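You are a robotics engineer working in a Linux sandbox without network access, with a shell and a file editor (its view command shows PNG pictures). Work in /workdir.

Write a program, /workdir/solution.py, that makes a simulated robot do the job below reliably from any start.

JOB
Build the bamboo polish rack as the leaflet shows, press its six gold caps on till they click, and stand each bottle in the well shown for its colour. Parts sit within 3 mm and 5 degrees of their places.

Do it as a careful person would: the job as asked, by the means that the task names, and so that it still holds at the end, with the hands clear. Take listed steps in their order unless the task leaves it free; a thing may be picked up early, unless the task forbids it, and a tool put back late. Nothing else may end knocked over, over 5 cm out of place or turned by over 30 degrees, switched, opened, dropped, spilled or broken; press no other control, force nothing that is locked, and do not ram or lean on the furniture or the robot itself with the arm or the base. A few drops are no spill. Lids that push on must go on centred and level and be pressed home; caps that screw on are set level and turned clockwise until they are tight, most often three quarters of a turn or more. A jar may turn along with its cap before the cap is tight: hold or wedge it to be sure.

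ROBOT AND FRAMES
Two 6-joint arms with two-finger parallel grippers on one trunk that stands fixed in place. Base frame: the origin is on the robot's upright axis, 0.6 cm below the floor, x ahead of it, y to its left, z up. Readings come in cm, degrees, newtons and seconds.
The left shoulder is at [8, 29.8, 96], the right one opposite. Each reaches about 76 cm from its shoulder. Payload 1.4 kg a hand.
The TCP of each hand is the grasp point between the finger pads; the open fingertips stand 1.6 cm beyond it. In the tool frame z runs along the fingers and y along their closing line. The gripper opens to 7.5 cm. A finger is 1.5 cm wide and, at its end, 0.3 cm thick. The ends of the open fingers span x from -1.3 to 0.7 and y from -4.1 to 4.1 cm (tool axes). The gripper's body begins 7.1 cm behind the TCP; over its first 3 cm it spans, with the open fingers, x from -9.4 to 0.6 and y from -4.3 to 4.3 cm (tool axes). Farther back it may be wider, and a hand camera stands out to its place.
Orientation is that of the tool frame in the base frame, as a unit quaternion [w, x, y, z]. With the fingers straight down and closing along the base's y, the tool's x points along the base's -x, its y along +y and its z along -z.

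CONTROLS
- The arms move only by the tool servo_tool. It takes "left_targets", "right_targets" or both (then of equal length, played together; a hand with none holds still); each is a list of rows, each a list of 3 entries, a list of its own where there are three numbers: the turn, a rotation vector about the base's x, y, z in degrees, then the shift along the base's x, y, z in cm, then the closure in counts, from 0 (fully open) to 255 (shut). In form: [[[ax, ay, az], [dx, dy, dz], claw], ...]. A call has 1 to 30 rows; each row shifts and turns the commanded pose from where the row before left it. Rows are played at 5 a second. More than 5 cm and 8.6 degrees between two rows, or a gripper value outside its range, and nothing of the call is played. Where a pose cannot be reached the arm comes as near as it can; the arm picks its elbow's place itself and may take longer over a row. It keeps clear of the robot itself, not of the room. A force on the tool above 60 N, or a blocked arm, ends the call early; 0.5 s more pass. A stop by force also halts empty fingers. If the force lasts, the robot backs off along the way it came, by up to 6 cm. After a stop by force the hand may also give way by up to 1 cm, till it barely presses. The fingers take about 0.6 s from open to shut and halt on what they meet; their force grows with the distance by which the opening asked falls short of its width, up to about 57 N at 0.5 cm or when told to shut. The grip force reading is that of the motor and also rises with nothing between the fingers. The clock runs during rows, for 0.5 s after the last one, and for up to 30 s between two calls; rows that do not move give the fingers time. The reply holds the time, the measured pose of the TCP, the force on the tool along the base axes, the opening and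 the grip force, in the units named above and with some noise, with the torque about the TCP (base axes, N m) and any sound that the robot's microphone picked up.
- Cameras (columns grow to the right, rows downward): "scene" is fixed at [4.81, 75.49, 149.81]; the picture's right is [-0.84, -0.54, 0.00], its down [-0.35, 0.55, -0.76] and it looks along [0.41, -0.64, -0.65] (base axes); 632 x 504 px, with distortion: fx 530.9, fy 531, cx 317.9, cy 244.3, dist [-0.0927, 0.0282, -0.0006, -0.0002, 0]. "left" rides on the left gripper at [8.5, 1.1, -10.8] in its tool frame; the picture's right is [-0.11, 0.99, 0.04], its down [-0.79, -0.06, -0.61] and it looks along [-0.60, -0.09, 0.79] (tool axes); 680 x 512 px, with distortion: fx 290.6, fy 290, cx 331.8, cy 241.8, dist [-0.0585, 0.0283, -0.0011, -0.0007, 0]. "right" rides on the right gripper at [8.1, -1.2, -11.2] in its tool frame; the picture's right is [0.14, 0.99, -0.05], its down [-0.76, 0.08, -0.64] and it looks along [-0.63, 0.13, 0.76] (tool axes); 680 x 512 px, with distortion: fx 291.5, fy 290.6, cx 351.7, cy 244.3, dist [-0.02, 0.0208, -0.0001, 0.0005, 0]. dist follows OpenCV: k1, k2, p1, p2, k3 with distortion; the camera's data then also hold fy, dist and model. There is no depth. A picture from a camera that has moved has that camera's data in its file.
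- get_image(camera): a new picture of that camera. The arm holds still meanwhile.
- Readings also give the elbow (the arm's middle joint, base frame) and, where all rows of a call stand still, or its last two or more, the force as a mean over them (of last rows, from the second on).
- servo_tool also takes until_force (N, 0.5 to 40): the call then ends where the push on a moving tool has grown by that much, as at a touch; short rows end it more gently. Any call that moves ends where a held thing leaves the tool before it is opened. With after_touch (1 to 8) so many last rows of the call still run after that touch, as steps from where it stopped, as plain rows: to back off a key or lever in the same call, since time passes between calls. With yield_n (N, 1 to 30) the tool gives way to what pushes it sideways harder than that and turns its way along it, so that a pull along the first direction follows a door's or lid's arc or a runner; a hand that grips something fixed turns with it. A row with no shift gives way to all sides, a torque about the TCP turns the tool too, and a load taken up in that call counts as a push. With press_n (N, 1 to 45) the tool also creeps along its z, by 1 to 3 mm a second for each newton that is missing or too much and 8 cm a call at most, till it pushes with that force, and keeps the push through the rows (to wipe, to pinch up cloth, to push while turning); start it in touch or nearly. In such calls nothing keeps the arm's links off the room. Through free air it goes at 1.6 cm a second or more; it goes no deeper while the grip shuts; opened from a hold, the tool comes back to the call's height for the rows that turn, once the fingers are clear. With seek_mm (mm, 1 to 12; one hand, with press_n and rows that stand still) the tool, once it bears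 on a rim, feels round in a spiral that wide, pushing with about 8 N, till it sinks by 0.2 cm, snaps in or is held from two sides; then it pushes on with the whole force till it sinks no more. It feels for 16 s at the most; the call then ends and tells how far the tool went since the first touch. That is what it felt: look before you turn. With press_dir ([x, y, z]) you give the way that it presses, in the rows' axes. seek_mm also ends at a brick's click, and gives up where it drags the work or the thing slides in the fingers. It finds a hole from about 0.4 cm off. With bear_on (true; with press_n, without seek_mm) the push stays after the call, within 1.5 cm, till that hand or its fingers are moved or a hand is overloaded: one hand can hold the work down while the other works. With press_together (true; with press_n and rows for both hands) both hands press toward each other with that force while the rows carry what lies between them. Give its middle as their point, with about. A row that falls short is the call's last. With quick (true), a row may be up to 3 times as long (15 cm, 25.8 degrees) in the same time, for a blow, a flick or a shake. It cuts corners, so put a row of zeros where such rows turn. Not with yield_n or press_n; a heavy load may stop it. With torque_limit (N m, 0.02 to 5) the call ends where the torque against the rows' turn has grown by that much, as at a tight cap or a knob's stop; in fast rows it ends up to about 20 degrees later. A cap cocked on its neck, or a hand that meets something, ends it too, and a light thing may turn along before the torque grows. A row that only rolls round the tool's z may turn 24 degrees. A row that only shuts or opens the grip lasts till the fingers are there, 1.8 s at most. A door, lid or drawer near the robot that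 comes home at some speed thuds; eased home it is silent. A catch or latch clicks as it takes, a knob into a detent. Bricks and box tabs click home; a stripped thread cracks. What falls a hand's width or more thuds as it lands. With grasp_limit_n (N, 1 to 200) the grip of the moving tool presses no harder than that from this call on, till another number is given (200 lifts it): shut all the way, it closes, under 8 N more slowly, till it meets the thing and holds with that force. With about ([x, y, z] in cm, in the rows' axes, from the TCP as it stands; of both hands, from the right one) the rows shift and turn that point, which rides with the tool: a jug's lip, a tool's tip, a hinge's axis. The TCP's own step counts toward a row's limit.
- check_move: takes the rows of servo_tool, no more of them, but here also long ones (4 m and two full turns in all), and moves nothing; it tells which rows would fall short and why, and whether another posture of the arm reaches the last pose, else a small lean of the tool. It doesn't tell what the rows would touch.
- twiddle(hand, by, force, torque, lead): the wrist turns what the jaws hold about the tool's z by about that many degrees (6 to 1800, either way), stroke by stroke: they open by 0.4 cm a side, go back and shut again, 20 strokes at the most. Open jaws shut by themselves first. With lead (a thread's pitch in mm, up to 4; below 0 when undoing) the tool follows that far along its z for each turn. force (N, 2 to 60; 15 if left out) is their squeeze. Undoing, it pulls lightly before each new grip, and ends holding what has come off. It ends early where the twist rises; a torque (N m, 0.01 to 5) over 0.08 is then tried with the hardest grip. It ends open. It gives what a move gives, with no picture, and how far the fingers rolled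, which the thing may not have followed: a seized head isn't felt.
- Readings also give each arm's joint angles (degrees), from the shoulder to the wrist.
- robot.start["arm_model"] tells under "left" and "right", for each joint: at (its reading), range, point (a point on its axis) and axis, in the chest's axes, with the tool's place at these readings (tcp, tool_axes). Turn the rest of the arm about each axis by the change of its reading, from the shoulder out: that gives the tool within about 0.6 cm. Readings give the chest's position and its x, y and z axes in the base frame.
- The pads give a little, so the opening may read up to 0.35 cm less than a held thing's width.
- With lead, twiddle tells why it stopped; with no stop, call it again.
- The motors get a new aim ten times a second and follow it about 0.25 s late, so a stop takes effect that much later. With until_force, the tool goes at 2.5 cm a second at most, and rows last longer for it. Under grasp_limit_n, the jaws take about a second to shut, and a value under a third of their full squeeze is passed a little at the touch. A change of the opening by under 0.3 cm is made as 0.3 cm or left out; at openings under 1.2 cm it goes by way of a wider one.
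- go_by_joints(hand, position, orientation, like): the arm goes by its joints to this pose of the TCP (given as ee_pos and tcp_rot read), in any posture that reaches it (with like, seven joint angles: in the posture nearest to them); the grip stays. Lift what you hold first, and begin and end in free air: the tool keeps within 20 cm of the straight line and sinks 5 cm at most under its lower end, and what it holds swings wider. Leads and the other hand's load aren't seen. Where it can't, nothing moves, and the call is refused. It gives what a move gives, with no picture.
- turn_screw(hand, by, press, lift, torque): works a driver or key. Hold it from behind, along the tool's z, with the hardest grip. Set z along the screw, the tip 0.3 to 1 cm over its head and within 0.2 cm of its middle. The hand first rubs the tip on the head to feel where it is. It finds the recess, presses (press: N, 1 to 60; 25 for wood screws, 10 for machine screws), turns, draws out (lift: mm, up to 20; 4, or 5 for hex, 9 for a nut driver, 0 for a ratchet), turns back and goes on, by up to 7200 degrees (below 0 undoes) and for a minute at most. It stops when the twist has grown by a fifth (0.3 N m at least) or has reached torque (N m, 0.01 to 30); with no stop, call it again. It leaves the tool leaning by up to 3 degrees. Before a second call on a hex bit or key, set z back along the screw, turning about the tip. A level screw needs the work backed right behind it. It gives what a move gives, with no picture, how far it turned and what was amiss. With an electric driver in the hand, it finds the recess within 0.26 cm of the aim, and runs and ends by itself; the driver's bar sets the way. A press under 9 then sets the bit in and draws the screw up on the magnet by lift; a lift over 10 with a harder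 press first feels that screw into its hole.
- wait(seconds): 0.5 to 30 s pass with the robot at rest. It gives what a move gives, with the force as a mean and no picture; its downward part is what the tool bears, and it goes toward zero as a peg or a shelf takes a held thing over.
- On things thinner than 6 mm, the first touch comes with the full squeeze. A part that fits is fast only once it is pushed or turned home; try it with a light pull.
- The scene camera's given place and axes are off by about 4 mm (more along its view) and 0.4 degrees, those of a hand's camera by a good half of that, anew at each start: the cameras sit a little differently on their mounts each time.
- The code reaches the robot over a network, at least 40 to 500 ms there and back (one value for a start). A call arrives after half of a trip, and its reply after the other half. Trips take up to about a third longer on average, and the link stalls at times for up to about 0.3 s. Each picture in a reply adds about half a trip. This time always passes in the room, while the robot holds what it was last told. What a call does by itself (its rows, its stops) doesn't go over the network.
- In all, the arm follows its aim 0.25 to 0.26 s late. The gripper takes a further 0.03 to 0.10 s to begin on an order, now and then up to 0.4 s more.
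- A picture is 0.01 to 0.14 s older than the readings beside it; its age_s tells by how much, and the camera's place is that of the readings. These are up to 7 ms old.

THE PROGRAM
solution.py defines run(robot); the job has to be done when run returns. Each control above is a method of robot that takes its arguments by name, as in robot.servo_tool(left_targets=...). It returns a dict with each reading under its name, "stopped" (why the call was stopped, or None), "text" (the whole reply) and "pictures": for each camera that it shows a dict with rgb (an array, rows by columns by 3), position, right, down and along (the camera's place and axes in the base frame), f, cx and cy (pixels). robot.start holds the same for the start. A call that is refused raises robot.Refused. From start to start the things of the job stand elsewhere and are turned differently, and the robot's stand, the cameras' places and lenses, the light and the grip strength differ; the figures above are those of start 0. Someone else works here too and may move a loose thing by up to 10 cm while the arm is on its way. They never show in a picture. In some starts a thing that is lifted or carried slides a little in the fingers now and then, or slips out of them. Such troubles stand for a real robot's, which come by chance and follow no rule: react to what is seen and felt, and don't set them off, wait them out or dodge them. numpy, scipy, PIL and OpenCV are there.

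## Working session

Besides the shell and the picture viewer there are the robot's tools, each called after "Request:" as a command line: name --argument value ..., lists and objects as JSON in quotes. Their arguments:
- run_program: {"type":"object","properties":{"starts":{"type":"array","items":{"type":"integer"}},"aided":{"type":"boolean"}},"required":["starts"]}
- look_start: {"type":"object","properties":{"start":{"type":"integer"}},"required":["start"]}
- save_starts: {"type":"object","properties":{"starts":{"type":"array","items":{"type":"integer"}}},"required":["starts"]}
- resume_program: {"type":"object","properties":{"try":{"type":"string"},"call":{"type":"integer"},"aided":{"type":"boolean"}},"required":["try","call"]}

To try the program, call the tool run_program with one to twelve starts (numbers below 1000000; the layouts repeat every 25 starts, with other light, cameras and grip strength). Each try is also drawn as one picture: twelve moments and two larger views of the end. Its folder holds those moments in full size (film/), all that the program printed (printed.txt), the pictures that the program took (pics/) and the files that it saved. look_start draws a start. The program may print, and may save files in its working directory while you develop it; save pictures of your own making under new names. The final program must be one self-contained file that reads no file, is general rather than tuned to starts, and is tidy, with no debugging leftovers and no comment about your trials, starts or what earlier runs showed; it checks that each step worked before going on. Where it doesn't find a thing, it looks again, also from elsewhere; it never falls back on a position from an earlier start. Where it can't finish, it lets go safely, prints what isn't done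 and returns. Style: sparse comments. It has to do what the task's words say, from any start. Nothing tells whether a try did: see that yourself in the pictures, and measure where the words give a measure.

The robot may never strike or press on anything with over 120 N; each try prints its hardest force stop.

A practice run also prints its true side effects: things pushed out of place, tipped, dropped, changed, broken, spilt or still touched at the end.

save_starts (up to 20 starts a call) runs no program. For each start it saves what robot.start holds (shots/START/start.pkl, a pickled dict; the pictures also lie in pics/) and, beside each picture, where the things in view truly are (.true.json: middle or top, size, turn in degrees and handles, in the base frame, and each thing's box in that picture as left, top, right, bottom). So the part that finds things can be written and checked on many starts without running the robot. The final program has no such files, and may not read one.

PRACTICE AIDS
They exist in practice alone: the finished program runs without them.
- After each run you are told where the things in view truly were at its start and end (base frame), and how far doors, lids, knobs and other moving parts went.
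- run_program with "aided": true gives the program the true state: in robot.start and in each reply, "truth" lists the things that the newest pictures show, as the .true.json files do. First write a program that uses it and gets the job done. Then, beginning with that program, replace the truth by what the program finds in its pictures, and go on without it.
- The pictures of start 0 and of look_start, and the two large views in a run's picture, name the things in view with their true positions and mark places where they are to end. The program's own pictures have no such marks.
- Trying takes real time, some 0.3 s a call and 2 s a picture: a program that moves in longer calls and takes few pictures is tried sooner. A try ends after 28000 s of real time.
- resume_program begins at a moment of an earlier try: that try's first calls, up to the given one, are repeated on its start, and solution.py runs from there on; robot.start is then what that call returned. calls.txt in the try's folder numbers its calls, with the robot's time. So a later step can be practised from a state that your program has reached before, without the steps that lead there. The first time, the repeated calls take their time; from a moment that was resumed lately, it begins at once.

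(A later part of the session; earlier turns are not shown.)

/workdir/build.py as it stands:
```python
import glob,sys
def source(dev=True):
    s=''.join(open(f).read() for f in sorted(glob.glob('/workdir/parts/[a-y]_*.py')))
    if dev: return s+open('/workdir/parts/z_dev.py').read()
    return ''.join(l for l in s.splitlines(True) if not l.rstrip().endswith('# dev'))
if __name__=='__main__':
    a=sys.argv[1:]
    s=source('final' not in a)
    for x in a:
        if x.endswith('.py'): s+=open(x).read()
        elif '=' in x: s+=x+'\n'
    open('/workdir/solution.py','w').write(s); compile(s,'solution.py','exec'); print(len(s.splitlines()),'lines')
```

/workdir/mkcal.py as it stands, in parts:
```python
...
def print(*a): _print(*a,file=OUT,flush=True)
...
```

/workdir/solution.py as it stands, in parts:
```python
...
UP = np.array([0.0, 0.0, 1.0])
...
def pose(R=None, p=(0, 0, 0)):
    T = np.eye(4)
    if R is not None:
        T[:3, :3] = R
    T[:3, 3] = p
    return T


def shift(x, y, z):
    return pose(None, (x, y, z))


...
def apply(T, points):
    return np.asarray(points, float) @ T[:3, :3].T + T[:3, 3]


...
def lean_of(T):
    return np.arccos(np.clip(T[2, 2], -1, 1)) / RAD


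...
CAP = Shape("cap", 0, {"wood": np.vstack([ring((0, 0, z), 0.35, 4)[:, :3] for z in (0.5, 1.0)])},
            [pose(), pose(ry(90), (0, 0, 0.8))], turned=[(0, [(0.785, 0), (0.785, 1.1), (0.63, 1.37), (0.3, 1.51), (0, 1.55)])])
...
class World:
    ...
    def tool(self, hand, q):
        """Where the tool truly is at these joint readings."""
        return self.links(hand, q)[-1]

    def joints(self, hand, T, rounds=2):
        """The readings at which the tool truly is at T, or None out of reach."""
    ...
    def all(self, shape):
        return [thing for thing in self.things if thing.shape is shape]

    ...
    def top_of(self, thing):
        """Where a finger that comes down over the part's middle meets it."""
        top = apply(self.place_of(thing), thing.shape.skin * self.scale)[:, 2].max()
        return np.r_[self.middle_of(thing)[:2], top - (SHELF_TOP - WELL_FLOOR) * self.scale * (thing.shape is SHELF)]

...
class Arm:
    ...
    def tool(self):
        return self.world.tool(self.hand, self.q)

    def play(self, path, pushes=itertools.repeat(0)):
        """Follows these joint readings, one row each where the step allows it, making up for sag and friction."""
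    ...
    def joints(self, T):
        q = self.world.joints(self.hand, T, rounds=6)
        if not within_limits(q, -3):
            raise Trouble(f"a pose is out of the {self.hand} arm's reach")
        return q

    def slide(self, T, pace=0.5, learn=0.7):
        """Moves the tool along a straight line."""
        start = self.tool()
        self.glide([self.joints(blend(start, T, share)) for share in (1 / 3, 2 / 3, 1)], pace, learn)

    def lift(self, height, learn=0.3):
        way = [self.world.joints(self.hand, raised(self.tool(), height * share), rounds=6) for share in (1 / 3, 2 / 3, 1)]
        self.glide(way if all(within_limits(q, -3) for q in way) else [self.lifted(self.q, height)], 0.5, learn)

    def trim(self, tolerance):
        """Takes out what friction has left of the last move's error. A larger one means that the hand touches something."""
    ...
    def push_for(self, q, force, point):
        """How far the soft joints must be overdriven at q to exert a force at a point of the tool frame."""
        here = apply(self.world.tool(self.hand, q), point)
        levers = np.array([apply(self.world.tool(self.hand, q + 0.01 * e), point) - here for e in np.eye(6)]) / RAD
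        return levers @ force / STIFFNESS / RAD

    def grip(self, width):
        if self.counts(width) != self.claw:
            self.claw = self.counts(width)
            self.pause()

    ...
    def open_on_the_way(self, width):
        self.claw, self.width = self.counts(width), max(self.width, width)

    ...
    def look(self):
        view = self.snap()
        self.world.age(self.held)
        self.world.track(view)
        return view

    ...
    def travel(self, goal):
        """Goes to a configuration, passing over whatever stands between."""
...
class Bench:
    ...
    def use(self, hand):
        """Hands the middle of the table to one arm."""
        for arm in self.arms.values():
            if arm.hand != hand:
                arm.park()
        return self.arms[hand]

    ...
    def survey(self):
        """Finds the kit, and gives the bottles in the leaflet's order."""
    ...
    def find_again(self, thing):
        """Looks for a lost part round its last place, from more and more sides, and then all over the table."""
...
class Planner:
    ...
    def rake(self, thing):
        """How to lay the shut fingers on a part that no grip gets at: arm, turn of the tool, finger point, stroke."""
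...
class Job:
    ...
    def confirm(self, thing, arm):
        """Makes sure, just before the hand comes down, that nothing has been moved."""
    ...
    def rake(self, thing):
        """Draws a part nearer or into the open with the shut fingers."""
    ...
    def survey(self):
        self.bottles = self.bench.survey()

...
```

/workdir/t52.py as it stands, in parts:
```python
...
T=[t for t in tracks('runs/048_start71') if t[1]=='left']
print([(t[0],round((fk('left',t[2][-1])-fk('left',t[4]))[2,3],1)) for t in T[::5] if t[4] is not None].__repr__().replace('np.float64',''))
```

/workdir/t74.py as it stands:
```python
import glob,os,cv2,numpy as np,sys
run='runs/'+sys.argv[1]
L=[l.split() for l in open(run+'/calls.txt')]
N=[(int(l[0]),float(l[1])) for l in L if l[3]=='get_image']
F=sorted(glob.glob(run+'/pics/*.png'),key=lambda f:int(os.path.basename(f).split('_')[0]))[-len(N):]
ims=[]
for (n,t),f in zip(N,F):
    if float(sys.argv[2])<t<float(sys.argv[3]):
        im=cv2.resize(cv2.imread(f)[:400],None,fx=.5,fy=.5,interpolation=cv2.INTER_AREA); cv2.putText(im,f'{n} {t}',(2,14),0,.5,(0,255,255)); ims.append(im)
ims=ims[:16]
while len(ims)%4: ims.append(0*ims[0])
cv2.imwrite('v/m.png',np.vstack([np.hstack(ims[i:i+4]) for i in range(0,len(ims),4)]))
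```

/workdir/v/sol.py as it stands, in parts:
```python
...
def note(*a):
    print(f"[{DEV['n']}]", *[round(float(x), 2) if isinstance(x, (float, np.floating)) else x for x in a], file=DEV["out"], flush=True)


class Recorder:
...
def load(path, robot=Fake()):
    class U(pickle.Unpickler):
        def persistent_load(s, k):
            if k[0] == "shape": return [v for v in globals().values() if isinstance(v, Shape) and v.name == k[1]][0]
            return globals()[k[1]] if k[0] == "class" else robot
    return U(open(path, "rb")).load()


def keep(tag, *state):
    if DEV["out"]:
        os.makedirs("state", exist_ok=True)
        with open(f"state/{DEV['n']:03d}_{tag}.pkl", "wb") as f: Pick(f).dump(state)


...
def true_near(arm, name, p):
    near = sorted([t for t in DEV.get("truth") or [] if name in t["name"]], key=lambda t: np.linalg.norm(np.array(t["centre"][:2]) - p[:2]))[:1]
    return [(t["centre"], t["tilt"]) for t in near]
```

Request:
run_program --starts '[156,158,159,161,162,163,166,167,168,169]'

```text
start 156: the program ran to its end; ended at 1075 s after 591 calls; force stops 0; side effects: none; picture: runs/060_start156/film.png
truly, at the start (base frame, cm): rack base middle [50.6, 2.0, 75.7], turned -93.0 degrees; stepped side middle [57.3, 27.4, 80.1], turned 179.0 degrees; stepped side middle [62.3, 27.4, 80.1], turned 179.0 degrees; bamboo shelf middle [31.2, -24.6, 75.5], turned -96.0 degrees; gel polish bottle middle [31.2, -5.4, 78.2], turned -44.0 degrees; gel polish bottle middle [39.7, 20.3, 78.2], turned 168.0 degrees; gel polish bottle middle [36.4, 24.3, 78.2], turned -163.0 degrees; bamboo shelf middle [39.5, -28.7, 75.5], turned -99.0 degrees; gel polish bottle middle [34.3, 29.3, 78.2], turned -169.0 degrees;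 gel polish bottle middle [32.8, 17.2, 78.2], turned 104.0 degrees; gel polish bottle middle [46.0, 27.4, 78.2], turned 86.0 degrees; bamboo shelf middle [47.5, -28.4, 75.5], turned -90.0 degrees; gel polish bottle middle [44.3, 35.8, 78.2], turned 100.0 degrees; gel polish bottle middle [39.9, 29.2, 78.2], turned 142.0 degrees; gel polish bottle middle [52.4, 47.1, 78.2], turned 102.0 degrees; locking cap middle [63.0, -25.6, 75.7], turned 77.0 degrees
truly, at the end (base frame, cm): rack base middle [41.4, 1.2, 75.7], turned -86.0 degrees; stepped side middle [41.9, -7.7, 80.3], turned -86.0 degrees; stepped side middle [40.8, 10.1, 80.3], turned -86.0 degrees; bamboo shelf middle [36.5, 0.9, 78.8], turned -86.0 degrees; gel polish bottle middle [36.2, 5.7, 82.0], turned -29.0 degrees; gel polish bottle middle [36.5, 0.8, 82.0], turned 109.0 degrees; gel polish bottle middle [36.8, -3.9, 82.0], turned 140.0 degrees; bamboo shelf middle [41.3, 1.2, 81.3], turned -86.0 degrees; gel polish bottle middle [41.0, 5.8, 84.4], turned 119.0 degrees; gel polish bottle middle [41.3, 1.1, 84.4], turned 60.0 degrees; gel polish bottle middle [41.6, -3.7, 84.4], turned 11.0 degrees; bamboo shelf middle [46.0, 1.5, 83.8], turned 94.0 degrees; gel polish bottle middle [45.8, 6.2, 86.9], turned 43.0 degrees; gel polish bottle middle [46.0, 1.4, 86.9], turned 87.0 degrees; gel polish bottle middle [46.3, -3.3, 86.9], turned 28.0 degrees; locking cap middle [40.8, 10.1, 82.6], turned 96.0 degrees

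start 158: the program ran to its end; ended at 849 s after 553 calls; force stops 0; side effects: none; picture: runs/060_start158/film.png
truly, at the start (base frame, cm): rack base middle [44.3, 8.3, 75.5], turned -97.0 degrees; stepped side middle [48.1, 35.8, 79.9], turned -168.0 degrees; stepped side middle [53.0, 36.9, 79.9], turned -168.0 degrees; bamboo shelf middle [31.1, -15.8, 75.2], turned -78.0 degrees; gel polish bottle middle [31.6, 35.3, 78.0], turned -7.0 degrees; gel polish bottle middle [25.8, 34.9, 78.0], turned -13.0 degrees; gel polish bottle middle [40.4, 43.6, 78.0], turned -134.0 degrees; bamboo shelf middle [39.3, -22.1, 75.2], turned -83.0 degrees; gel polish bottle middle [36.3, 46.4, 78.0], turned -84.0 degrees; gel polish bottle middle [36.1, 32.9, 78.0], turned -30.0 degrees; gel polish bottle middle [24.5, 44.1, 78.0], turned 120.0 degrees; bamboo shelf middle [48.4, -17.5, 75.2], turned -75.0 degrees; gel polish bottle middle [39.7, 51.4, 78.0], turned 164.0 degrees; gel polish bottle middle [22.8, 51.0, 78.0], turned 141.0 degrees; gel polish bottle middle [32.9, 24.3, 78.0], turned 102.0 degrees; locking cap middle [57.6, -25.8, 75.4], turned 168.0 degrees
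truly, at the end (base frame, cm): rack base middle [39.4, 7.4, 75.5], turned -95.0 degrees; stepped side middle [38.6, -1.6, 80.1], turned -95.0 degrees; stepped side middle [40.1, 16.3, 80.1], turned -95.0 degrees; bamboo shelf middle [34.5, 7.8, 78.6], turned -95.0 degrees; gel polish bottle middle [35.0, 12.6, 81.7], turned -25.0 degrees; gel polish bottle middle [34.5, 7.9, 81.7], turned -94.0 degrees; gel polish bottle middle [34.1, 3.0, 81.7], turned 118.0 degrees; bamboo shelf middle [39.3, 7.4, 81.0], turned -95.0 degrees; gel polish bottle middle [39.8, 12.2, 84.2], turned -106.0 degrees; gel polish bottle middle [39.4, 7.4, 84.2], turned -31.0 degrees; gel polish bottle middle [39.0, 2.7, 84.2], turned 100.0 degrees; bamboo shelf middle [44.0, 7.0, 83.5], turned -95.0 degrees; gel polish bottle middle [44.5, 11.7, 86.7], turned 94.0 degrees; gel polish bottle middle [44.1, 7.0, 86.7], turned -174.0 degrees; gel polish bottle middle [43.7, 2.2, 86.7], turned 69.0 degrees; locking cap middle [43.3, -2.0, 84.9], turned -137.0 degrees
Trying again: a part isn't where it was.

start 159: the program ran to its end; ended at 1043 s after 552 calls; force stops 0; side effects: none; picture: runs/060_start159/film.png
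truly, at the start (base frame, cm): rack base middle [43.7, -11.4, 74.5], turned -95.0 degrees; stepped side middle [49.4, 13.9, 79.1], turned 171.0 degrees; stepped side middle [54.5, 13.1, 79.1], turned 171.0 degrees; bamboo shelf middle [27.8, -35.4, 74.3], turned -90.0 degrees; gel polish bottle middle [28.9, 30.6, 77.1], turned 66.0 degrees; gel polish bottle middle [41.5, 21.5, 77.1], turned 93.0 degrees; gel polish bottle middle [28.7, 25.5, 77.1], turned 36.0 degrees; bamboo shelf middle [35.4, -37.7, 74.3], turned -95.0 degrees; gel polish bottle middle [31.7, 16.9, 77.1], turned -120.0 degrees; gel polish bottle middle [26.4, 15.6, 77.1], turned 180.0 degrees; gel polish bottle middle [30.4, 12.0, 77.1], turned -93.0 degrees; bamboo shelf middle [43.6, -38.2, 74.3], turned -105.0 degrees; gel polish bottle middle [46.2, 32.8, 77.1], turned 41.0 degrees; gel polish bottle middle [34.1, 26.6, 77.1], turned -110.0 degrees; gel polish bottle middle [27.9, 4.5, 77.1], turned 108.0 degrees; locking cap middle [57.0, -34.2, 74.4], turned 33.0 degrees
truly, at the end (base frame, cm): rack base middle [38.7, -8.4, 74.5], turned -79.0 degrees; stepped side middle [40.4, -17.6, 79.3], turned -79.0 degrees; stepped side middle [36.8, 0.8, 79.3], turned -79.0 degrees; bamboo shelf middle [33.7, -9.3, 77.7], turned 101.0 degrees; gel polish bottle middle [32.7, -4.5, 81.0], turned -7.0 degrees; gel polish bottle middle [33.7, -9.4, 81.0], turned 28.0 degrees; gel polish bottle middle [34.6, -14.3, 81.0], turned 49.0 degrees; bamboo shelf middle [38.6, -8.4, 80.3], turned 101.0 degrees; gel polish bottle middle [37.7, -3.5, 83.6], turned -168.0 degrees; gel polish bottle middle [38.6, -8.4, 83.6], turned 127.0 degrees; gel polish bottle middle [39.6, -13.3, 83.6], turned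 -115.0 degrees; bamboo shelf middle [43.4, -7.5, 82.9], turned -79.0 degrees; gel polish bottle middle [42.5, -2.7, 86.2], turned -4.0 degrees; gel polish bottle middle [43.5, -7.5, 86.2], turned 156.0 degrees; gel polish bottle middle [44.4, -12.3, 86.2], turned 73.0 degrees; locking cap middle [32.0, -0.2, 79.1], turned 130.0 degrees

start 161: the program ran to its end; ended at 878 s after 576 calls; force stops 0; side effects: none; picture: runs/060_start161/film.png
truly, at the start (base frame, cm): rack base middle [43.0, -4.8, 74.5], turned -97.0 degrees; stepped side middle [50.6, 19.2, 78.8], turned 179.0 degrees; stepped side middle [55.4, 19.1, 78.8], turned 179.0 degrees; bamboo shelf middle [27.3, -36.1, 74.3], turned -85.0 degrees; gel polish bottle middle [23.4, 26.7, 77.0], turned 106.0 degrees; gel polish bottle middle [35.9, 39.2, 77.0], turned -171.0 degrees; gel polish bottle middle [27.6, 11.2, 77.0], turned -83.0 degrees; bamboo shelf middle [36.2, -34.6, 74.3], turned -93.0 degrees; gel polish bottle middle [25.3, 6.9, 77.0], turned -54.0 degrees; gel polish bottle middle [22.6, 35.4, 77.0], turned -55.0 degrees; gel polish bottle middle [35.5, 21.4, 77.0], turned 177.0 degrees; bamboo shelf middle [47.5, -31.6, 74.3], turned -81.0 degrees; gel polish bottle middle [48.1, 30.5, 77.0], turned -135.0 degrees; gel polish bottle middle [30.9, 31.7, 77.0], turned -177.0 degrees; gel polish bottle middle [32.0, 11.1, 77.0], turned -114.0 degrees; locking cap middle [58.5, -50.4, 74.5], turned 158.0 degrees
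truly, at the end (base frame, cm): rack base middle [41.1, -3.3, 74.5], turned -91.0 degrees; stepped side middle [40.9, -12.1, 79.0], turned -91.0 degrees; stepped side middle [41.3, 5.4, 79.0], turned -91.0 degrees; bamboo shelf middle [36.4, -3.2, 77.6], turned 88.0 degrees; gel polish bottle middle [36.6, 1.5, 80.6], turned 95.0 degrees; gel polish bottle middle [36.4, -3.2, 80.6], turned 98.0 degrees; gel polish bottle middle [36.2, -7.9, 80.6], turned -102.0 degrees; bamboo shelf middle [41.0, -3.3, 80.0], turned 89.0 degrees; gel polish bottle middle [41.2, 1.4, 83.0], turned -23.0 degrees; gel polish bottle middle [41.1, -3.3, 83.0], turned -161.0 degrees; gel polish bottle middle [41.0, -8.0, 83.0], turned 131.0 degrees; bamboo shelf middle [45.7, -3.4, 82.4], turned 89.0 degrees; gel polish bottle middle [45.8, 1.3, 85.5], turned -172.0 degrees; gel polish bottle middle [45.7, -3.4, 85.5], turned 60.0 degrees; gel polish bottle middle [45.6, -8.0, 85.5], turned -127.0 degrees; locking cap middle [36.7, 5.5, 78.9], turned -164.0 degrees
Trying again: the left arm was stopped: stopped in row 4 (left hand): the held thing left the tool; the commanded pose is now the measured one.

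start 162: the program ran to its end; ended at 818 s after 539 calls; force stops 0; side effects: none; picture: runs/060_start162/film.png
truly, at the start (base frame, cm): rack base middle [41.8, 1.4, 74.9], turned -81.0 degrees; stepped side middle [48.5, 25.8, 79.4], turned -176.0 degrees; stepped side middle [53.5, 26.1, 79.4], turned -176.0 degrees; bamboo shelf middle [28.7, -27.3, 74.7], turned -78.0 degrees; gel polish bottle middle [34.7, 22.7, 77.5], turned -149.0 degrees; gel polish bottle middle [26.8, 34.7, 77.5], turned -56.0 degrees; gel polish bottle middle [31.2, 29.0, 77.5], turned 161.0 degrees; bamboo shelf middle [38.0, -27.6, 74.7], turned -86.0 degrees; gel polish bottle middle [22.9, 19.2, 77.5], turned -17.0 degrees; gel polish bottle middle [22.2, 11.8, 77.5], turned 173.0 degrees; gel polish bottle middle [42.5, 43.1, 77.5], turned 169.0 degrees; bamboo shelf middle [45.9, -22.8, 74.7], turned -95.0 degrees; gel polish bottle middle [29.4, 13.7, 77.5], turned -130.0 degrees; gel polish bottle middle [26.4, 22.1, 77.5], turned -167.0 degrees; gel polish bottle middle [23.4, 28.4, 77.5], turned 95.0 degrees; locking cap middle [51.9, -13.3, 74.8], turned 107.0 degrees
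truly, at the end (base frame, cm): rack base middle [39.1, 0.1, 74.9], turned -81.0 degrees; stepped side middle [40.5, -8.8, 79.6], turned -81.0 degrees; stepped side middle [37.6, 9.1, 79.6], turned -80.0 degrees; bamboo shelf middle [34.2, -0.7, 78.1], turned 99.0 degrees; gel polish bottle middle [33.4, 4.0, 81.2], turned 158.0 degrees; gel polish bottle middle [34.2, -0.7, 81.2], turned -150.0 degrees; gel polish bottle middle [35.0, -5.5, 81.2], turned 96.0 degrees; bamboo shelf middle [39.0, 0.2, 80.6], turned 99.0 degrees; gel polish bottle middle [38.2, 4.9, 83.8], turned -88.0 degrees; gel polish bottle middle [38.9, 0.1, 83.8], turned -178.0 degrees; gel polish bottle middle [39.8, -4.6, 83.8], turned 91.0 degrees; bamboo shelf middle [43.7, 0.9, 83.1], turned -81.0 degrees; gel polish bottle middle [42.9, 5.7, 86.3], turned -135.0 degrees; gel polish bottle middle [43.7, 1.0, 86.3], turned -156.0 degrees; gel polish bottle middle [44.5, -3.8, 86.3], turned 164.0 degrees; locking cap middle [45.3, -8.0, 84.4], turned 134.0 degrees
Trying again: the right arm was stopped: stopped in row 9 (right hand): the held thing left the tool; the commanded pose is now the measured one.

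start 163: the program ran to its end; ended at 1489 s after 960 calls; force stops 0; side effects: none; picture: runs/060_start163/film.png
truly, at the start (base frame, cm): rack base middle [47.2, 4.9, 75.0], turned -79.0 degrees; stepped side middle [54.1, 32.9, 79.5], turned 173.0 degrees; stepped side middle [59.1, 32.3, 79.5], turned 173.0 degrees; bamboo shelf middle [35.7, -25.0, 74.7], turned -82.0 degrees; gel polish bottle middle [28.1, 13.3, 77.6], turned -146.0 degrees; gel polish bottle middle [37.5, 42.4, 77.6], turned -39.0 degrees; gel polish bottle middle [27.6, 20.6, 77.6], turned 162.0 degrees; bamboo shelf middle [43.1, -24.0, 74.7], turned -80.0 degrees; gel polish bottle middle [32.9, 15.5, 77.6], turned -76.0 degrees; gel polish bottle middle [32.6, 32.5, 77.6], turned -115.0 degrees; gel polish bottle middle [46.0, 39.8, 77.6], turned 93.0 degrees; bamboo shelf middle [50.5, -23.2, 74.7], turned -81.0 degrees; gel polish bottle middle [29.8, 41.2, 77.6], turned -137.0 degrees; gel polish bottle middle [29.6, 25.8, 77.6], turned -154.0 degrees; gel polish bottle middle [40.7, 22.2, 77.6], turned -74.0 degrees; locking cap middle [59.1, -9.0, 74.9], turned -82.0 degrees
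truly, at the end (base frame, cm): rack base middle [43.1, 3.7, 75.0], turned -89.0 degrees; stepped side middle [43.2, -5.4, 79.7], turned -89.0 degrees; stepped side middle [43.0, 12.9, 79.7], turned -89.0 degrees; bamboo shelf middle [38.2, 3.7, 78.2], turned 91.0 degrees; gel polish bottle middle [28.1, 13.3, 77.6], turned -146.0 degrees; gel polish bottle middle [37.5, 42.4, 77.6], turned -39.0 degrees; gel polish bottle middle [27.6, 20.6, 77.6], turned 162.0 degrees; bamboo shelf middle [43.1, 3.8, 80.7], turned 91.0 degrees; gel polish bottle middle [34.0, 21.9, 77.6], turned -61.0 degrees; gel polish bottle middle [32.6, 32.5, 77.6], turned -115.0 degrees; gel polish bottle middle [46.0, 39.8, 77.6], turned 93.0 degrees; bamboo shelf middle [48.0, 3.8, 83.2], turned 91.0 degrees; gel polish bottle middle [29.8, 41.2, 77.6], turned -137.0 degrees; gel polish bottle middle [29.6, 25.8, 77.6], turned -154.0 degrees; gel polish bottle middle [40.7, 22.2, 77.6], turned -74.0 degrees; locking cap middle [43.0, 12.9, 82.1], turned -72.0 degrees
Trying again: a cap couldn't be brought to its place.
Trying again: a cap couldn't be brought to its place.
Trying again: the right arm fell short.
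Trying again: the right arm fell short.
Trying again: a cap couldn't be brought to its place.
Trying again: the right arm fell short.
Trying again: a bottle wasn't found again.
Trying again: a bottle wasn't found again.
Giving up: a bottle wasn't found again.
Not done: install cap [0, 1]
Not done: press cap [0, 1]
Not done: install bottle [2, 2]
Not done: install bottle [2, 1]
Not done: install bottle [2, 0]
Not done: install bottle [1, 2]
Not done: install bottle [1, 1]
Not done: install bottle [1, 0]
Not done: install bottle [0, 2]
Not done: install bottle [0, 1]
Not done: install bottle [0, 0]
Not done: check bottles

start 166: the program ran to its end; ended at 774 s after 503 calls; force stops 0; side effects: none; picture: runs/060_start166/film.png
truly, at the start (base frame, cm): rack base middle [44.4, -6.5, 75.6], turned -107.0 degrees; stepped side middle [53.1, 22.9, 80.0], turned -176.0 degrees; stepped side middle [58.0, 23.3, 80.0], turned -176.0 degrees; bamboo shelf middle [28.5, -33.8, 75.4], turned -86.0 degrees; gel polish bottle middle [32.9, 10.8, 78.1], turned 86.0 degrees; gel polish bottle middle [32.3, 30.8, 78.1], turned -151.0 degrees; gel polish bottle middle [48.1, 38.0, 78.1], turned -135.0 degrees; bamboo shelf middle [35.8, -31.1, 75.4], turned -94.0 degrees; gel polish bottle middle [28.0, 24.6, 78.1], turned -20.0 degrees; gel polish bottle middle [29.6, 18.2, 78.1], turned -55.0 degrees; gel polish bottle middle [33.5, 21.9, 78.1], turned 172.0 degrees; bamboo shelf middle [42.9, -34.2, 75.4], turned -102.0 degrees; gel polish bottle middle [41.6, 26.8, 78.1], turned -162.0 degrees; gel polish bottle middle [39.8, 14.9, 78.1], turned -108.0 degrees; gel polish bottle middle [41.2, 34.1, 78.1], turned -1.0 degrees; locking cap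 middle [56.5, -33.6, 75.6], turned 54.0 degrees
truly, at the end (base frame, cm): rack base middle [38.2, -4.8, 75.6], turned -90.0 degrees; stepped side middle [38.1, -13.7, 80.2], turned -90.0 degrees; stepped side middle [38.3, 4.1, 80.2], turned -90.0 degrees; bamboo shelf middle [33.4, -4.8, 78.7], turned 90.0 degrees; gel polish bottle middle [33.4, -0.1, 81.8], turned 41.0 degrees; gel polish bottle middle [33.4, -4.7, 81.8], turned 136.0 degrees; gel polish bottle middle [33.4, -9.5, 81.8], turned 131.0 degrees; bamboo shelf middle [38.1, -4.8, 81.2], turned -90.0 degrees; gel polish bottle middle [38.2, -0.1, 84.3], turned -62.0 degrees; gel polish bottle middle [38.2, -4.8, 84.3], turned -101.0 degrees; gel polish bottle middle [38.1, -9.6, 84.3], turned 129.0 degrees; bamboo shelf middle [42.9, -4.9, 83.6], turned -90.0 degrees; gel polish bottle middle [42.9, -0.2, 86.8], turned 155.0 degrees; gel polish bottle middle [42.8, -4.9, 86.8], turned -139.0 degrees; gel polish bottle middle [42.9, -9.6, 86.8], turned -76.0 degrees; locking cap middle [38.3, 4.1, 82.5], turned 54.0 degrees

start 167: the program ran to its end; ended at 839 s after 561 calls; force stops 0; side effects: none; picture: runs/060_start167/film.png
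truly, at the start (base frame, cm): rack base middle [48.8, 8.8, 75.8], turned -95.0 degrees; stepped side middle [54.6, 33.0, 80.3], turned -163.0 degrees; stepped side middle [59.4, 34.5, 80.3], turned -163.0 degrees; bamboo shelf middle [32.9, -18.8, 75.6], turned -98.0 degrees; gel polish bottle middle [28.6, 46.2, 78.4], turned -160.0 degrees; gel polish bottle middle [35.8, 37.5, 78.4], turned -157.0 degrees; gel polish bottle middle [31.8, 25.9, 78.4], turned -124.0 degrees; bamboo shelf middle [40.9, -17.7, 75.6], turned -87.0 degrees; gel polish bottle middle [40.2, 43.0, 78.4], turned -176.0 degrees; gel polish bottle middle [40.1, 37.4, 78.4], turned 163.0 degrees; gel polish bottle middle [30.9, 19.1, 78.4], turned 26.0 degrees; bamboo shelf middle [50.4, -19.3, 75.6], turned -82.0 degrees; gel polish bottle middle [36.5, 47.5, 78.4], turned -74.0 degrees; gel polish bottle middle [35.9, 30.9, 78.4], turned 100.0 degrees; gel polish bottle middle [46.7, 24.3, 78.4], turned 145.0 degrees; locking cap middle [73.5, -21.2, 75.8], turned -127.0 degrees
truly, at the end (base frame, cm): rack base middle [41.1, 7.8, 75.8], turned -105.0 degrees; stepped side middle [38.7, -1.0, 80.5], turned -105.0 degrees; stepped side middle [43.3, 16.5, 80.5], turned -105.0 degrees; bamboo shelf middle [36.3, 9.0, 79.0], turned -105.0 degrees; gel polish bottle middle [37.6, 13.7, 82.2], turned 151.0 degrees; gel polish bottle middle [36.3, 8.9, 82.2], turned -176.0 degrees; gel polish bottle middle [35.1, 4.3, 82.2], turned 158.0 degrees; bamboo shelf middle [41.0, 7.8, 81.5], turned -105.0 degrees; gel polish bottle middle [42.2, 12.4, 84.7], turned 154.0 degrees; gel polish bottle middle [41.0, 7.7, 84.7], turned 134.0 degrees; gel polish bottle middle [39.7, 3.1, 84.7],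 turned 27.0 degrees; bamboo shelf middle [45.7, 6.5, 84.0], turned -105.0 degrees; gel polish bottle middle [46.9, 11.1, 87.2], turned -125.0 degrees; gel polish bottle middle [45.6, 6.5, 87.2], turned 61.0 degrees; gel polish bottle middle [44.5, 1.9, 87.2], turned 117.0 degrees; locking cap middle [34.1, 0.2, 80.3], turned 22.0 degrees
Trying again: the right arm was stopped: stopped in row 4 (right hand): the held thing left the tool; the commanded pose is now the measured one.

start 168: the program ran to its end; ended at 921 s after 603 calls; force stops 0; side effects: none; picture: runs/060_start168/film.png
truly, at the start (base frame, cm): rack base middle [50.9, 7.4, 75.5], turned -73.0 degrees; stepped side middle [59.1, 34.9, 80.0], turned -154.0 degrees; stepped side middle [63.5, 37.0, 80.0], turned -154.0 degrees; bamboo shelf middle [35.2, -21.5, 75.3], turned -84.0 degrees; gel polish bottle middle [45.5, 23.5, 78.1], turned -50.0 degrees; gel polish bottle middle [46.0, 30.2, 78.1], turned -112.0 degrees; gel polish bottle middle [44.7, 46.0, 78.1], turned 114.0 degrees; bamboo shelf middle [46.1, -20.5, 75.3], turned -92.0 degrees; gel polish bottle middle [33.6, 27.4, 78.1], turned 17.0 degrees; gel polish bottle middle [41.4, 51.9, 78.1], turned -61.0 degrees; gel polish bottle middle [45.7, 36.8, 78.1], turned 59.0 degrees; bamboo shelf middle [54.8, -19.7, 75.3], turned -104.0 degrees; gel polish bottle middle [31.3, 46.0, 78.1], turned 30.0 degrees; gel polish bottle middle [52.5, 47.2, 78.1], turned 9.0 degrees; gel polish bottle middle [51.3, 38.9, 78.1], turned -34.0 degrees; locking cap middle [68.2, -34.1, 75.5], turned -56.0 degrees
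truly, at the end (base frame, cm): rack base middle [40.1, 3.7, 75.5], turned -88.0 degrees; stepped side middle [40.4, -5.3, 80.2], turned -88.0 degrees; stepped side middle [39.7, 12.7, 80.2], turned -88.0 degrees; bamboo shelf middle [35.2, 3.5, 78.7], turned -88.0 degrees; gel polish bottle middle [35.0, 8.3, 81.8], turned -104.0 degrees; gel polish bottle middle [35.2, 3.4, 81.8], turned 180.0 degrees; gel polish bottle middle [35.5, -1.4, 81.8], turned 25.0 degrees; bamboo shelf middle [40.0, 3.7, 81.1], turned -88.0 degrees; gel polish bottle middle [39.8, 8.4, 84.3], turned -56.0 degrees; gel polish bottle middle [40.0, 3.6, 84.3], turned -168.0 degrees; gel polish bottle middle [40.3, -1.2, 84.3], turned -15.0 degrees; bamboo shelf middle [44.8, 3.9, 83.6], turned -88.0 degrees; gel polish bottle middle [44.6, 8.7, 86.8], turned -46.0 degrees; gel polish bottle middle [44.8, 3.8, 86.8], turned -52.0 degrees; gel polish bottle middle [45.0, -1.0, 86.8], turned -97.0 degrees; locking cap middle [39.7, 12.7, 82.5], turned -8.0 degrees
Trying again: a part isn't where it was.

start 169: the program ran to its end; ended at 972 s after 571 calls; force stops 0; side effects: none; picture: runs/060_start169/film.png
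truly, at the start (base frame, cm): rack base middle [49.2, -14.0, 74.3], turned -87.0 degrees; stepped side middle [57.8, 11.9, 78.6], turned 163.0 degrees; stepped side middle [62.4, 10.5, 78.6], turned 163.0 degrees; bamboo shelf middle [30.3, -38.4, 74.1], turned -92.0 degrees; gel polish bottle middle [46.2, 16.3, 76.8], turned -138.0 degrees; gel polish bottle middle [53.3, 29.0, 76.8], turned -56.0 degrees; gel polish bottle middle [34.6, 7.1, 76.8], turned -175.0 degrees; bamboo shelf middle [38.5, -36.9, 74.1], turned -100.0 degrees; gel polish bottle middle [37.8, 30.8, 76.8], turned 11.0 degrees; gel polish bottle middle [41.9, 26.8, 76.8], turned 1.0 degrees; gel polish bottle middle [38.2, 1.4, 76.8], turned 8.0 degrees; bamboo shelf middle [48.2, -40.0, 74.1], turned -105.0 degrees; gel polish bottle middle [37.6, 19.6, 76.8], turned 175.0 degrees; gel polish bottle middle [37.9, 13.6, 76.8], turned 78.0 degrees; gel polish bottle middle [31.7, 11.5, 76.8], turned 69.0 degrees; locking cap middle [52.8, -55.8, 74.2], turned -63.0 degrees
truly, at the end (base frame, cm): rack base middle [40.4, -13.3, 74.3], turned -89.0 degrees; stepped side middle [40.5, -22.0, 78.8], turned -89.0 degrees; stepped side middle [40.2, -4.6, 78.8], turned -89.0 degrees; bamboo shelf middle [35.7, -13.4, 77.3], turned 91.0 degrees; gel polish bottle middle [35.6, -8.8, 80.4], turned 162.0 degrees; gel polish bottle middle [35.7, -13.4, 80.4], turned -128.0 degrees; gel polish bottle middle [35.8, -18.1, 80.4], turned 140.0 degrees; bamboo shelf middle [40.3, -13.3, 79.7], turned 91.0 degrees; gel polish bottle middle [40.2, -8.7, 82.8], turned -63.0 degrees; gel polish bottle middle [40.3, -13.3, 82.8], turned -57.0 degrees; gel polish bottle middle [40.4, -18.0, 82.8], turned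 -34.0 degrees; bamboo shelf middle [44.9, -13.2, 82.1], turned -89.0 degrees; gel polish bottle middle [44.9, -8.6, 85.2], turned 149.0 degrees; gel polish bottle middle [45.0, -13.2, 85.2], turned 47.0 degrees; gel polish bottle middle [45.0, -17.8, 85.2], turned 25.0 degrees; locking cap middle [40.2, -4.6, 81.0], turned -6.0 degrees
```

```bash
cd /workdir; python3 cc.py 060_start{156,158,159,161,162,166,167,168,169}; cp v/m.png v/cc.png; python3 t74.py 060_start163 690 790; sed -n '/def rake/,/^    def [a-q]/p' parts/h_plan.py; grep -h -A12 "RAKE" runs/059_start153/out.txt | grep -E "RAKE|trim|refound cap|before grip" | sed -E 's/np.float64//g; s/ +/ /g' | cut -c1-110
```

```text
    def rake(self, thing):
        """How to lay the shut fingers on a part that no grip gets at: arm, turn of the tool, finger point, stroke."""
        world, top, is_cap = self.world, self.world.top_of(thing), thing.shape is CAP
        arm = self.bench.nearest_arm(top)
        offset, options = (top - mount_of(arm.hand)) * (1, 1, 0), []
        strokes = np.array([rz(turn) @ unit(offset) * -RAKE_STROKE for turn in ((0,) if is_cap else range(0, 360, 30))])
        room = np.min([self.room_for(thing, np.array([shift(*share * stroke) @ world.place_of(thing) for stroke in strokes])) / share
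                       for share in (0.3, 1)], 0)
        stroke = strokes[np.argmin(np.abs(np.linalg.norm(offset + strokes, axis=1) - 38) ** 2 / 80 - np.minimum(room, 4))]
        for tilt, roll, tip in itertools.product(range(-30, 72, 2), *(((-90, 90), (0, 0.3, 0.55)) if is_cap else ([0], [0]))):
            R = tool_rot(np.arctan2(offset[1], offset[0]) / RAD, tilt, roll)
            touch = np.array([-0.1, -0.45 * np.sign(R[2, 1]), 0.7 + tip] if roll else [0.05 + 0.55 * np.sign(tilt), 0, 1.6])
            way = [world.joints(arm.hand, pose(R, top + step - R @ touch)) for step in (3 * UP, 0, stroke)]
            if all(within_limits(q, -2) for q in way) and arm.clearance(way, 0, ignore=[thing], tips=0.5).min() > 0.3:
                options.append((min(5, max(map(strain, way))) + ((tilt - (62 if roll else 30)) / 12) ** 2 + 3 * tip, R, touch))
        if not options or thing.carrier or thing.in_holder:
            raise Trouble(f"a {thing.shape.name} can't be reached")
        return arm, *min(options, key=lambda option: option[0])[1:], stroke

    def room_for(self, thing, poses, kept_free=()):
        """For each pose, the gap between a part's footprint and all else on the table."""
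        skin, s = thing.shape.skin, self.world.scale
        points = apply_all(poses, skin[::1 + len(skin) // 40] * s).reshape(-1, 3) * (1, 1, 0) + 0.6 * UP
        room = self.bench.room_at(points) - 1
        for other in self.world.standing():
            if other is not thing and not other.carrier:
                room = np.minimum(room, other.shape.distance(apply(inv(other.local), points) / s) * s)
        for T in kept_free:
            room = np.minimum(room, BASE.distance(apply(inv(T), points) / s) * s - 2)
        return room.reshape(len(poses), -1).min(1)

    def free_poses(self, thing, rest, origin, kept_free):
[392] RAKE cap [ 78.53 -25.89 1.46] 62.0 [-0.1 -0.45 0.7 ]
[395] before grip 1.0 0.03
[399] trim [-0.11 0.09 -0.1 ]
[400] trim [0.04 0.27 0.33]
[401] trim [ 0.07 -0.1 0.34]
[410] refound cap 19 [ 73.58 -26.07 0.73] [ 77.35 -25.61 -0. ] 0.41 []
[414] RAKE cap [ 77.43 -25.71 1.42] 62.0 [-0.1 -0.45 0.7 ]
[416] before grip 1.0 0.02
[420] trim [-0.09 0.01 -0.08]
[421] trim [-0.1 0.05 -0.07]
[422] trim [ 0.08 -0.01 0.24]
[431] refound cap 19 [ 72.43 -26.04 0.71] [ 75.76 -26.04 0.18] 0.37 []
[437] RAKE cap [ 76.06 -25.87 1.43] 62.0 [-0.1 -0.45 0.7 ]
[439] before grip 1.0 0.01
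[443] trim [-0.03 -0.01 -0.06]
[451] refound cap 19 [ 71.06 -26.16 0.7 ] [ 72.03 -25.76 0.06] 0.38 []
[459] before grip 1.0 0.05
[460] trim [-0.25 -0.09 -0.41]
[461] trim [-0.09 -0.15 0.08]
[462] trim [-0.07 -0.11 0.07]
```

View /workdir/v/cc.png

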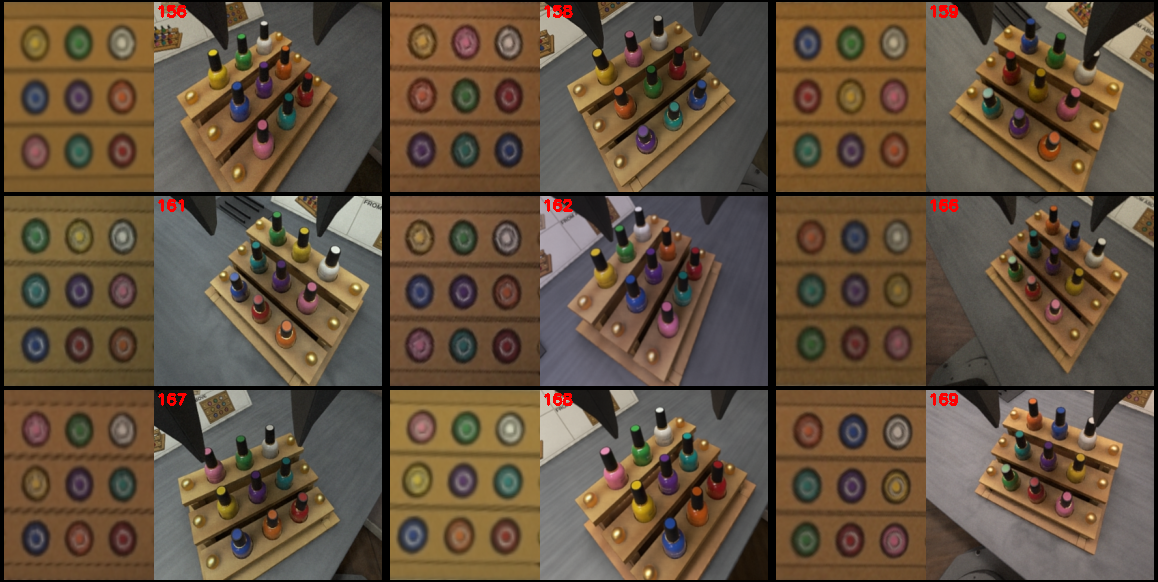

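View /workdir/v/m.png

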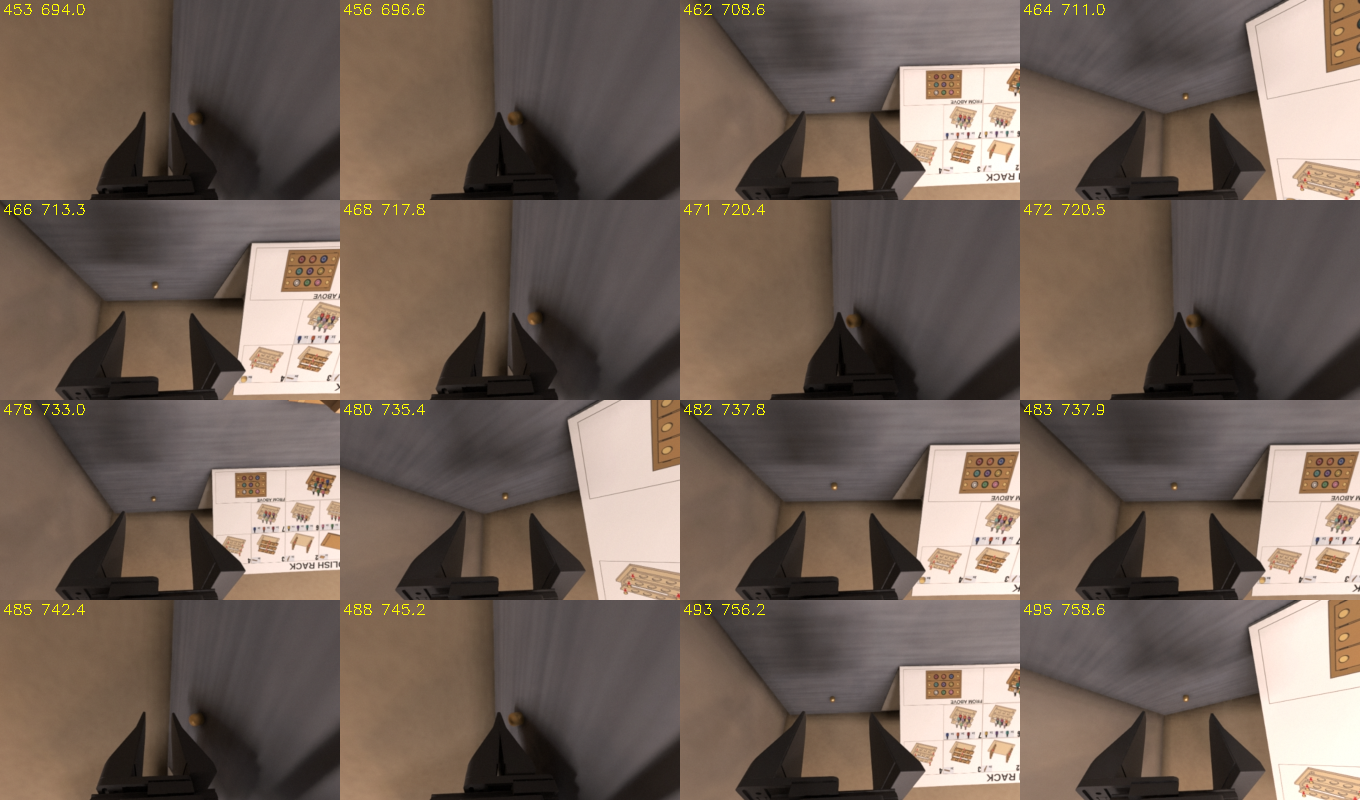

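```bash
cd /workdir; cat x_job.py; sed -n 1,80p parts/z_dev.py | grep -v "^$" | head -62
```

```text
STATE = None; STOP = None
def run(robot):
    DEV['stop'] = STOP
    dropper = robot = Dropper(robot) if 'Dropper' in globals() else robot
    try:
        if STATE:
            robot = Recorder(robot, int(os.path.basename(STATE).split('_')[0])); job = load('/workdir/runs/' + STATE, robot)[0]
        else:
            robot = Recorder(robot); job = Job(robot)
        DEV['job'] = job
        if 'Dropper' in globals(): dropper.cmd = {h: a.command for h, a in job.bench.arms.items()}
        job.build()
    except Trouble: note(traceback.format_exc()); print('GAVE UP'); job.let_go()
    except Exception: note(traceback.format_exc()); print('CRASH')
    print('pending', len(job.pending()), 'silent', len(job.silent))
    keep('end', job)
    note('time', time.time() - DEV['t0'], time.process_time())
# ---------------------------------------------------------------- development only
import os, pickle, time, copy, sys, traceback
np.set_printoptions(precision=2, suppress=True, linewidth=200)
DEV = {"out": None, "n": 0, "t0": time.time(), "draw": True}
def note(*a):
    print(f"[{DEV['n']}]", *[round(float(x), 2) if isinstance(x, (float, np.floating)) else x for x in a], file=DEV["out"], flush=True)
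class Recorder:
    def __init__(s, robot, n=0):
        s.robot, s.start, s.Refused = robot, robot.start, robot.Refused
        DEV["out"] = open("out.txt", "w"); DEV["n"] = n; s.log = open("calls.pkl", "wb"); s.put("start", {}, robot.start)
    def put(s, name, kw, r):
        pickle.dump((DEV["n"], name, kw, dict(r, pictures={c: {k: v for k, v in p.items() if k != "rgb"} for c, p in r["pictures"].items()})), s.log); s.log.flush()
    def __getattr__(s, name):
        def call(**kw):
            DEV["n"] += 1
            r = getattr(s.robot, name)(**kw); s.put(name, kw, r); DEV["truth"] = r.get("truth")
            if name != "get_image":
                extra = [l for l in r["text"].split("\n") if l.strip() and not l.startswith(("left_", "right_", "chest", "clock", "left joints", "right joints", "stops so far"))]
                if extra: note("TEXT", extra)
            return r
        return call
class Pick(pickle.Pickler):
    def persistent_id(s, o):
        if isinstance(o, Shape): return ("shape", o.name)
        if isinstance(o, type) and globals().get(o.__name__) is o: return ("class", o.__name__)
        if type(o).__name__ in ("Recorder", "Replay", "Fake"): return ("robot", 0)
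    def reducer_override(s, o):
        if isinstance(o, View): return object.__new__, (View,), dict(o.__dict__, cache={})
        return NotImplemented
class Fake: pass
def load(path, robot=Fake()):
    class U(pickle.Unpickler):
        def persistent_load(s, k):
            if k[0] == "shape": return [v for v in globals().values() if isinstance(v, Shape) and v.name == k[1]][0]
            return globals()[k[1]] if k[0] == "class" else robot
    return U(open(path, "rb")).load()
def keep(tag, *state):
    if DEV["out"]:
        os.makedirs("state", exist_ok=True)
        with open(f"state/{DEV['n']:03d}_{tag}.pkl", "wb") as f: Pick(f).dump(state)
def overlay(w, view, z=1, mask=False):
    im = view.rgb[..., ::-1].copy()
    if mask: im[cv2.morphologyEx(view.clear.astype(np.uint8), cv2.MORPH_GRADIENT, np.ones((2, 2))) > 0] = (255, 100, 0)
    im = cv2.resize(im, None, fx=z, fy=z, interpolation=cv2.INTER_CUBIC); tool = view.pose @ inv(w.bracket(view.hand))
    th = [t for t in w.things if not t.lost and (t.carrier == view.hand or t.carrier not in SIGN)]
    pl = [(t.shape, w.place_of(t, tool)) for t in th]
    for t, (s, T) in zip(th, pl):
        p, uv, n = w.visible_outline(view, s, T, pl)
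        if not len(uv): continue
        d, f = view.find_edges(uv, n, np.full(len(uv), 2.), not t.carrier and s is CAP)
        for u, g in zip(uv, f & (abs(d) < 1.2)): cv2.circle(im, tuple((((u + .5) * z - .5) * 16).round().astype(int)), 10, (0, 255, 0) if g else (0, 0, 255), -1, cv2.LINE_AA, 4)
    return im
def saw(w, view):
    bad = [f"{t.shape.name}{w.things.index(t)}:{t.fit:.2f}" for t in w.things if t.fit is not None and (t.fit < 0.4 or t.carrier in SIGN)]
    if bad: note("  fit", *bad)
    if DEV["out"] and DEV["draw"]:
        os.makedirs("ov", exist_ok=True); cv2.imwrite(f"ov/{DEV['n']:03d}.jpg", overlay(w, view), [1, 88])
def true_near(arm, name, p):
    near = sorted([t for t in DEV.get("truth") or [] if name in t["name"]], key=lambda t: np.linalg.norm(np.array(t["centre"][:2]) - p[:2]))[:1]
    return [(t["centre"], t["tilt"]) for t in near]
```

```bash
cd /workdir && cat > x_rake.py <<'E'
STATE = None; TRIALS = [dict(), dict(split=1), dict(split=1, down=2.0)]
def rake_x(self, thing, split=0, down=0.7, sink=0.0, beyond=0.0):
    def fingers(offset): return pose(R, self.world.top_of(thing) + offset - R @ touch)
    def tell(tag): note("X", tag, apply(arm.tool(), touch) - top, "tilt", 180 - lean_of(arm.tool()), "F", arm.reply[arm.hand + "_force"], "dq", arm.q - arm.aim, true_near(arm, "cap", top))
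    arm, R, touch, stroke = self.planner.rake(thing)
    touch = touch - UP * beyond
    note("X RAKE", split, down, sink, self.world.top_of(thing), 180 - lean_of(R), touch)
    self.bench.use(arm.hand).open_on_the_way(3)
    arm.travel(arm.joints(fingers(3 * UP)))
    self.confirm(thing, arm)
    arm.grip(0)
    arm.slide(fingers(0.6 * UP))
    arm.look()
    arm.slide(fingers(0.4 * UP))
    arm.trim(0.1)
    top = self.world.top_of(thing); tell("poised"); note("X q", arm.q, top, self.world.x[0])
    path = [arm.joints(fingers(share * stroke - sink * UP)) for share in np.r_[0, 0, 0, np.linspace(0, 1, 14), 1, 1]]
    force = (0.1 * stroke - UP) * down
    pushes = [arm.push_for(q, force * (min(1, k / 8), min(1, k / 8), min(1, k / 2)), touch) for k, q in enumerate(path)]
    thing.lost = True
    cuts = [0, 4, 8, 12, 19] if split else [0, 19]
    for a, b in zip(cuts, cuts[1:]):
        arm.play(path[a:b], pushes[a:b]); tell(b)
    thing.local = shift(*stroke) @ thing.local
    arm.lift(4, learn=0)
    self.bench.find_again(thing)
def run(robot):
    try:
        if STATE:
            robot = Recorder(robot, int(os.path.basename(STATE).split('_')[0])); job = load('/workdir/runs/' + STATE, robot)[0]
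        else:
            robot = Recorder(robot); job = Job(robot); job.survey(); keep("step", job)
        cap = max(job.world.all(CAP), key=job.remoteness)
        for trial in TRIALS:
            rake_x(job, cap, **trial)
    except Exception: note(traceback.format_exc()); print('CRASH')
E
python3 build.py x_rake.py
```

```text
2615 lines
```

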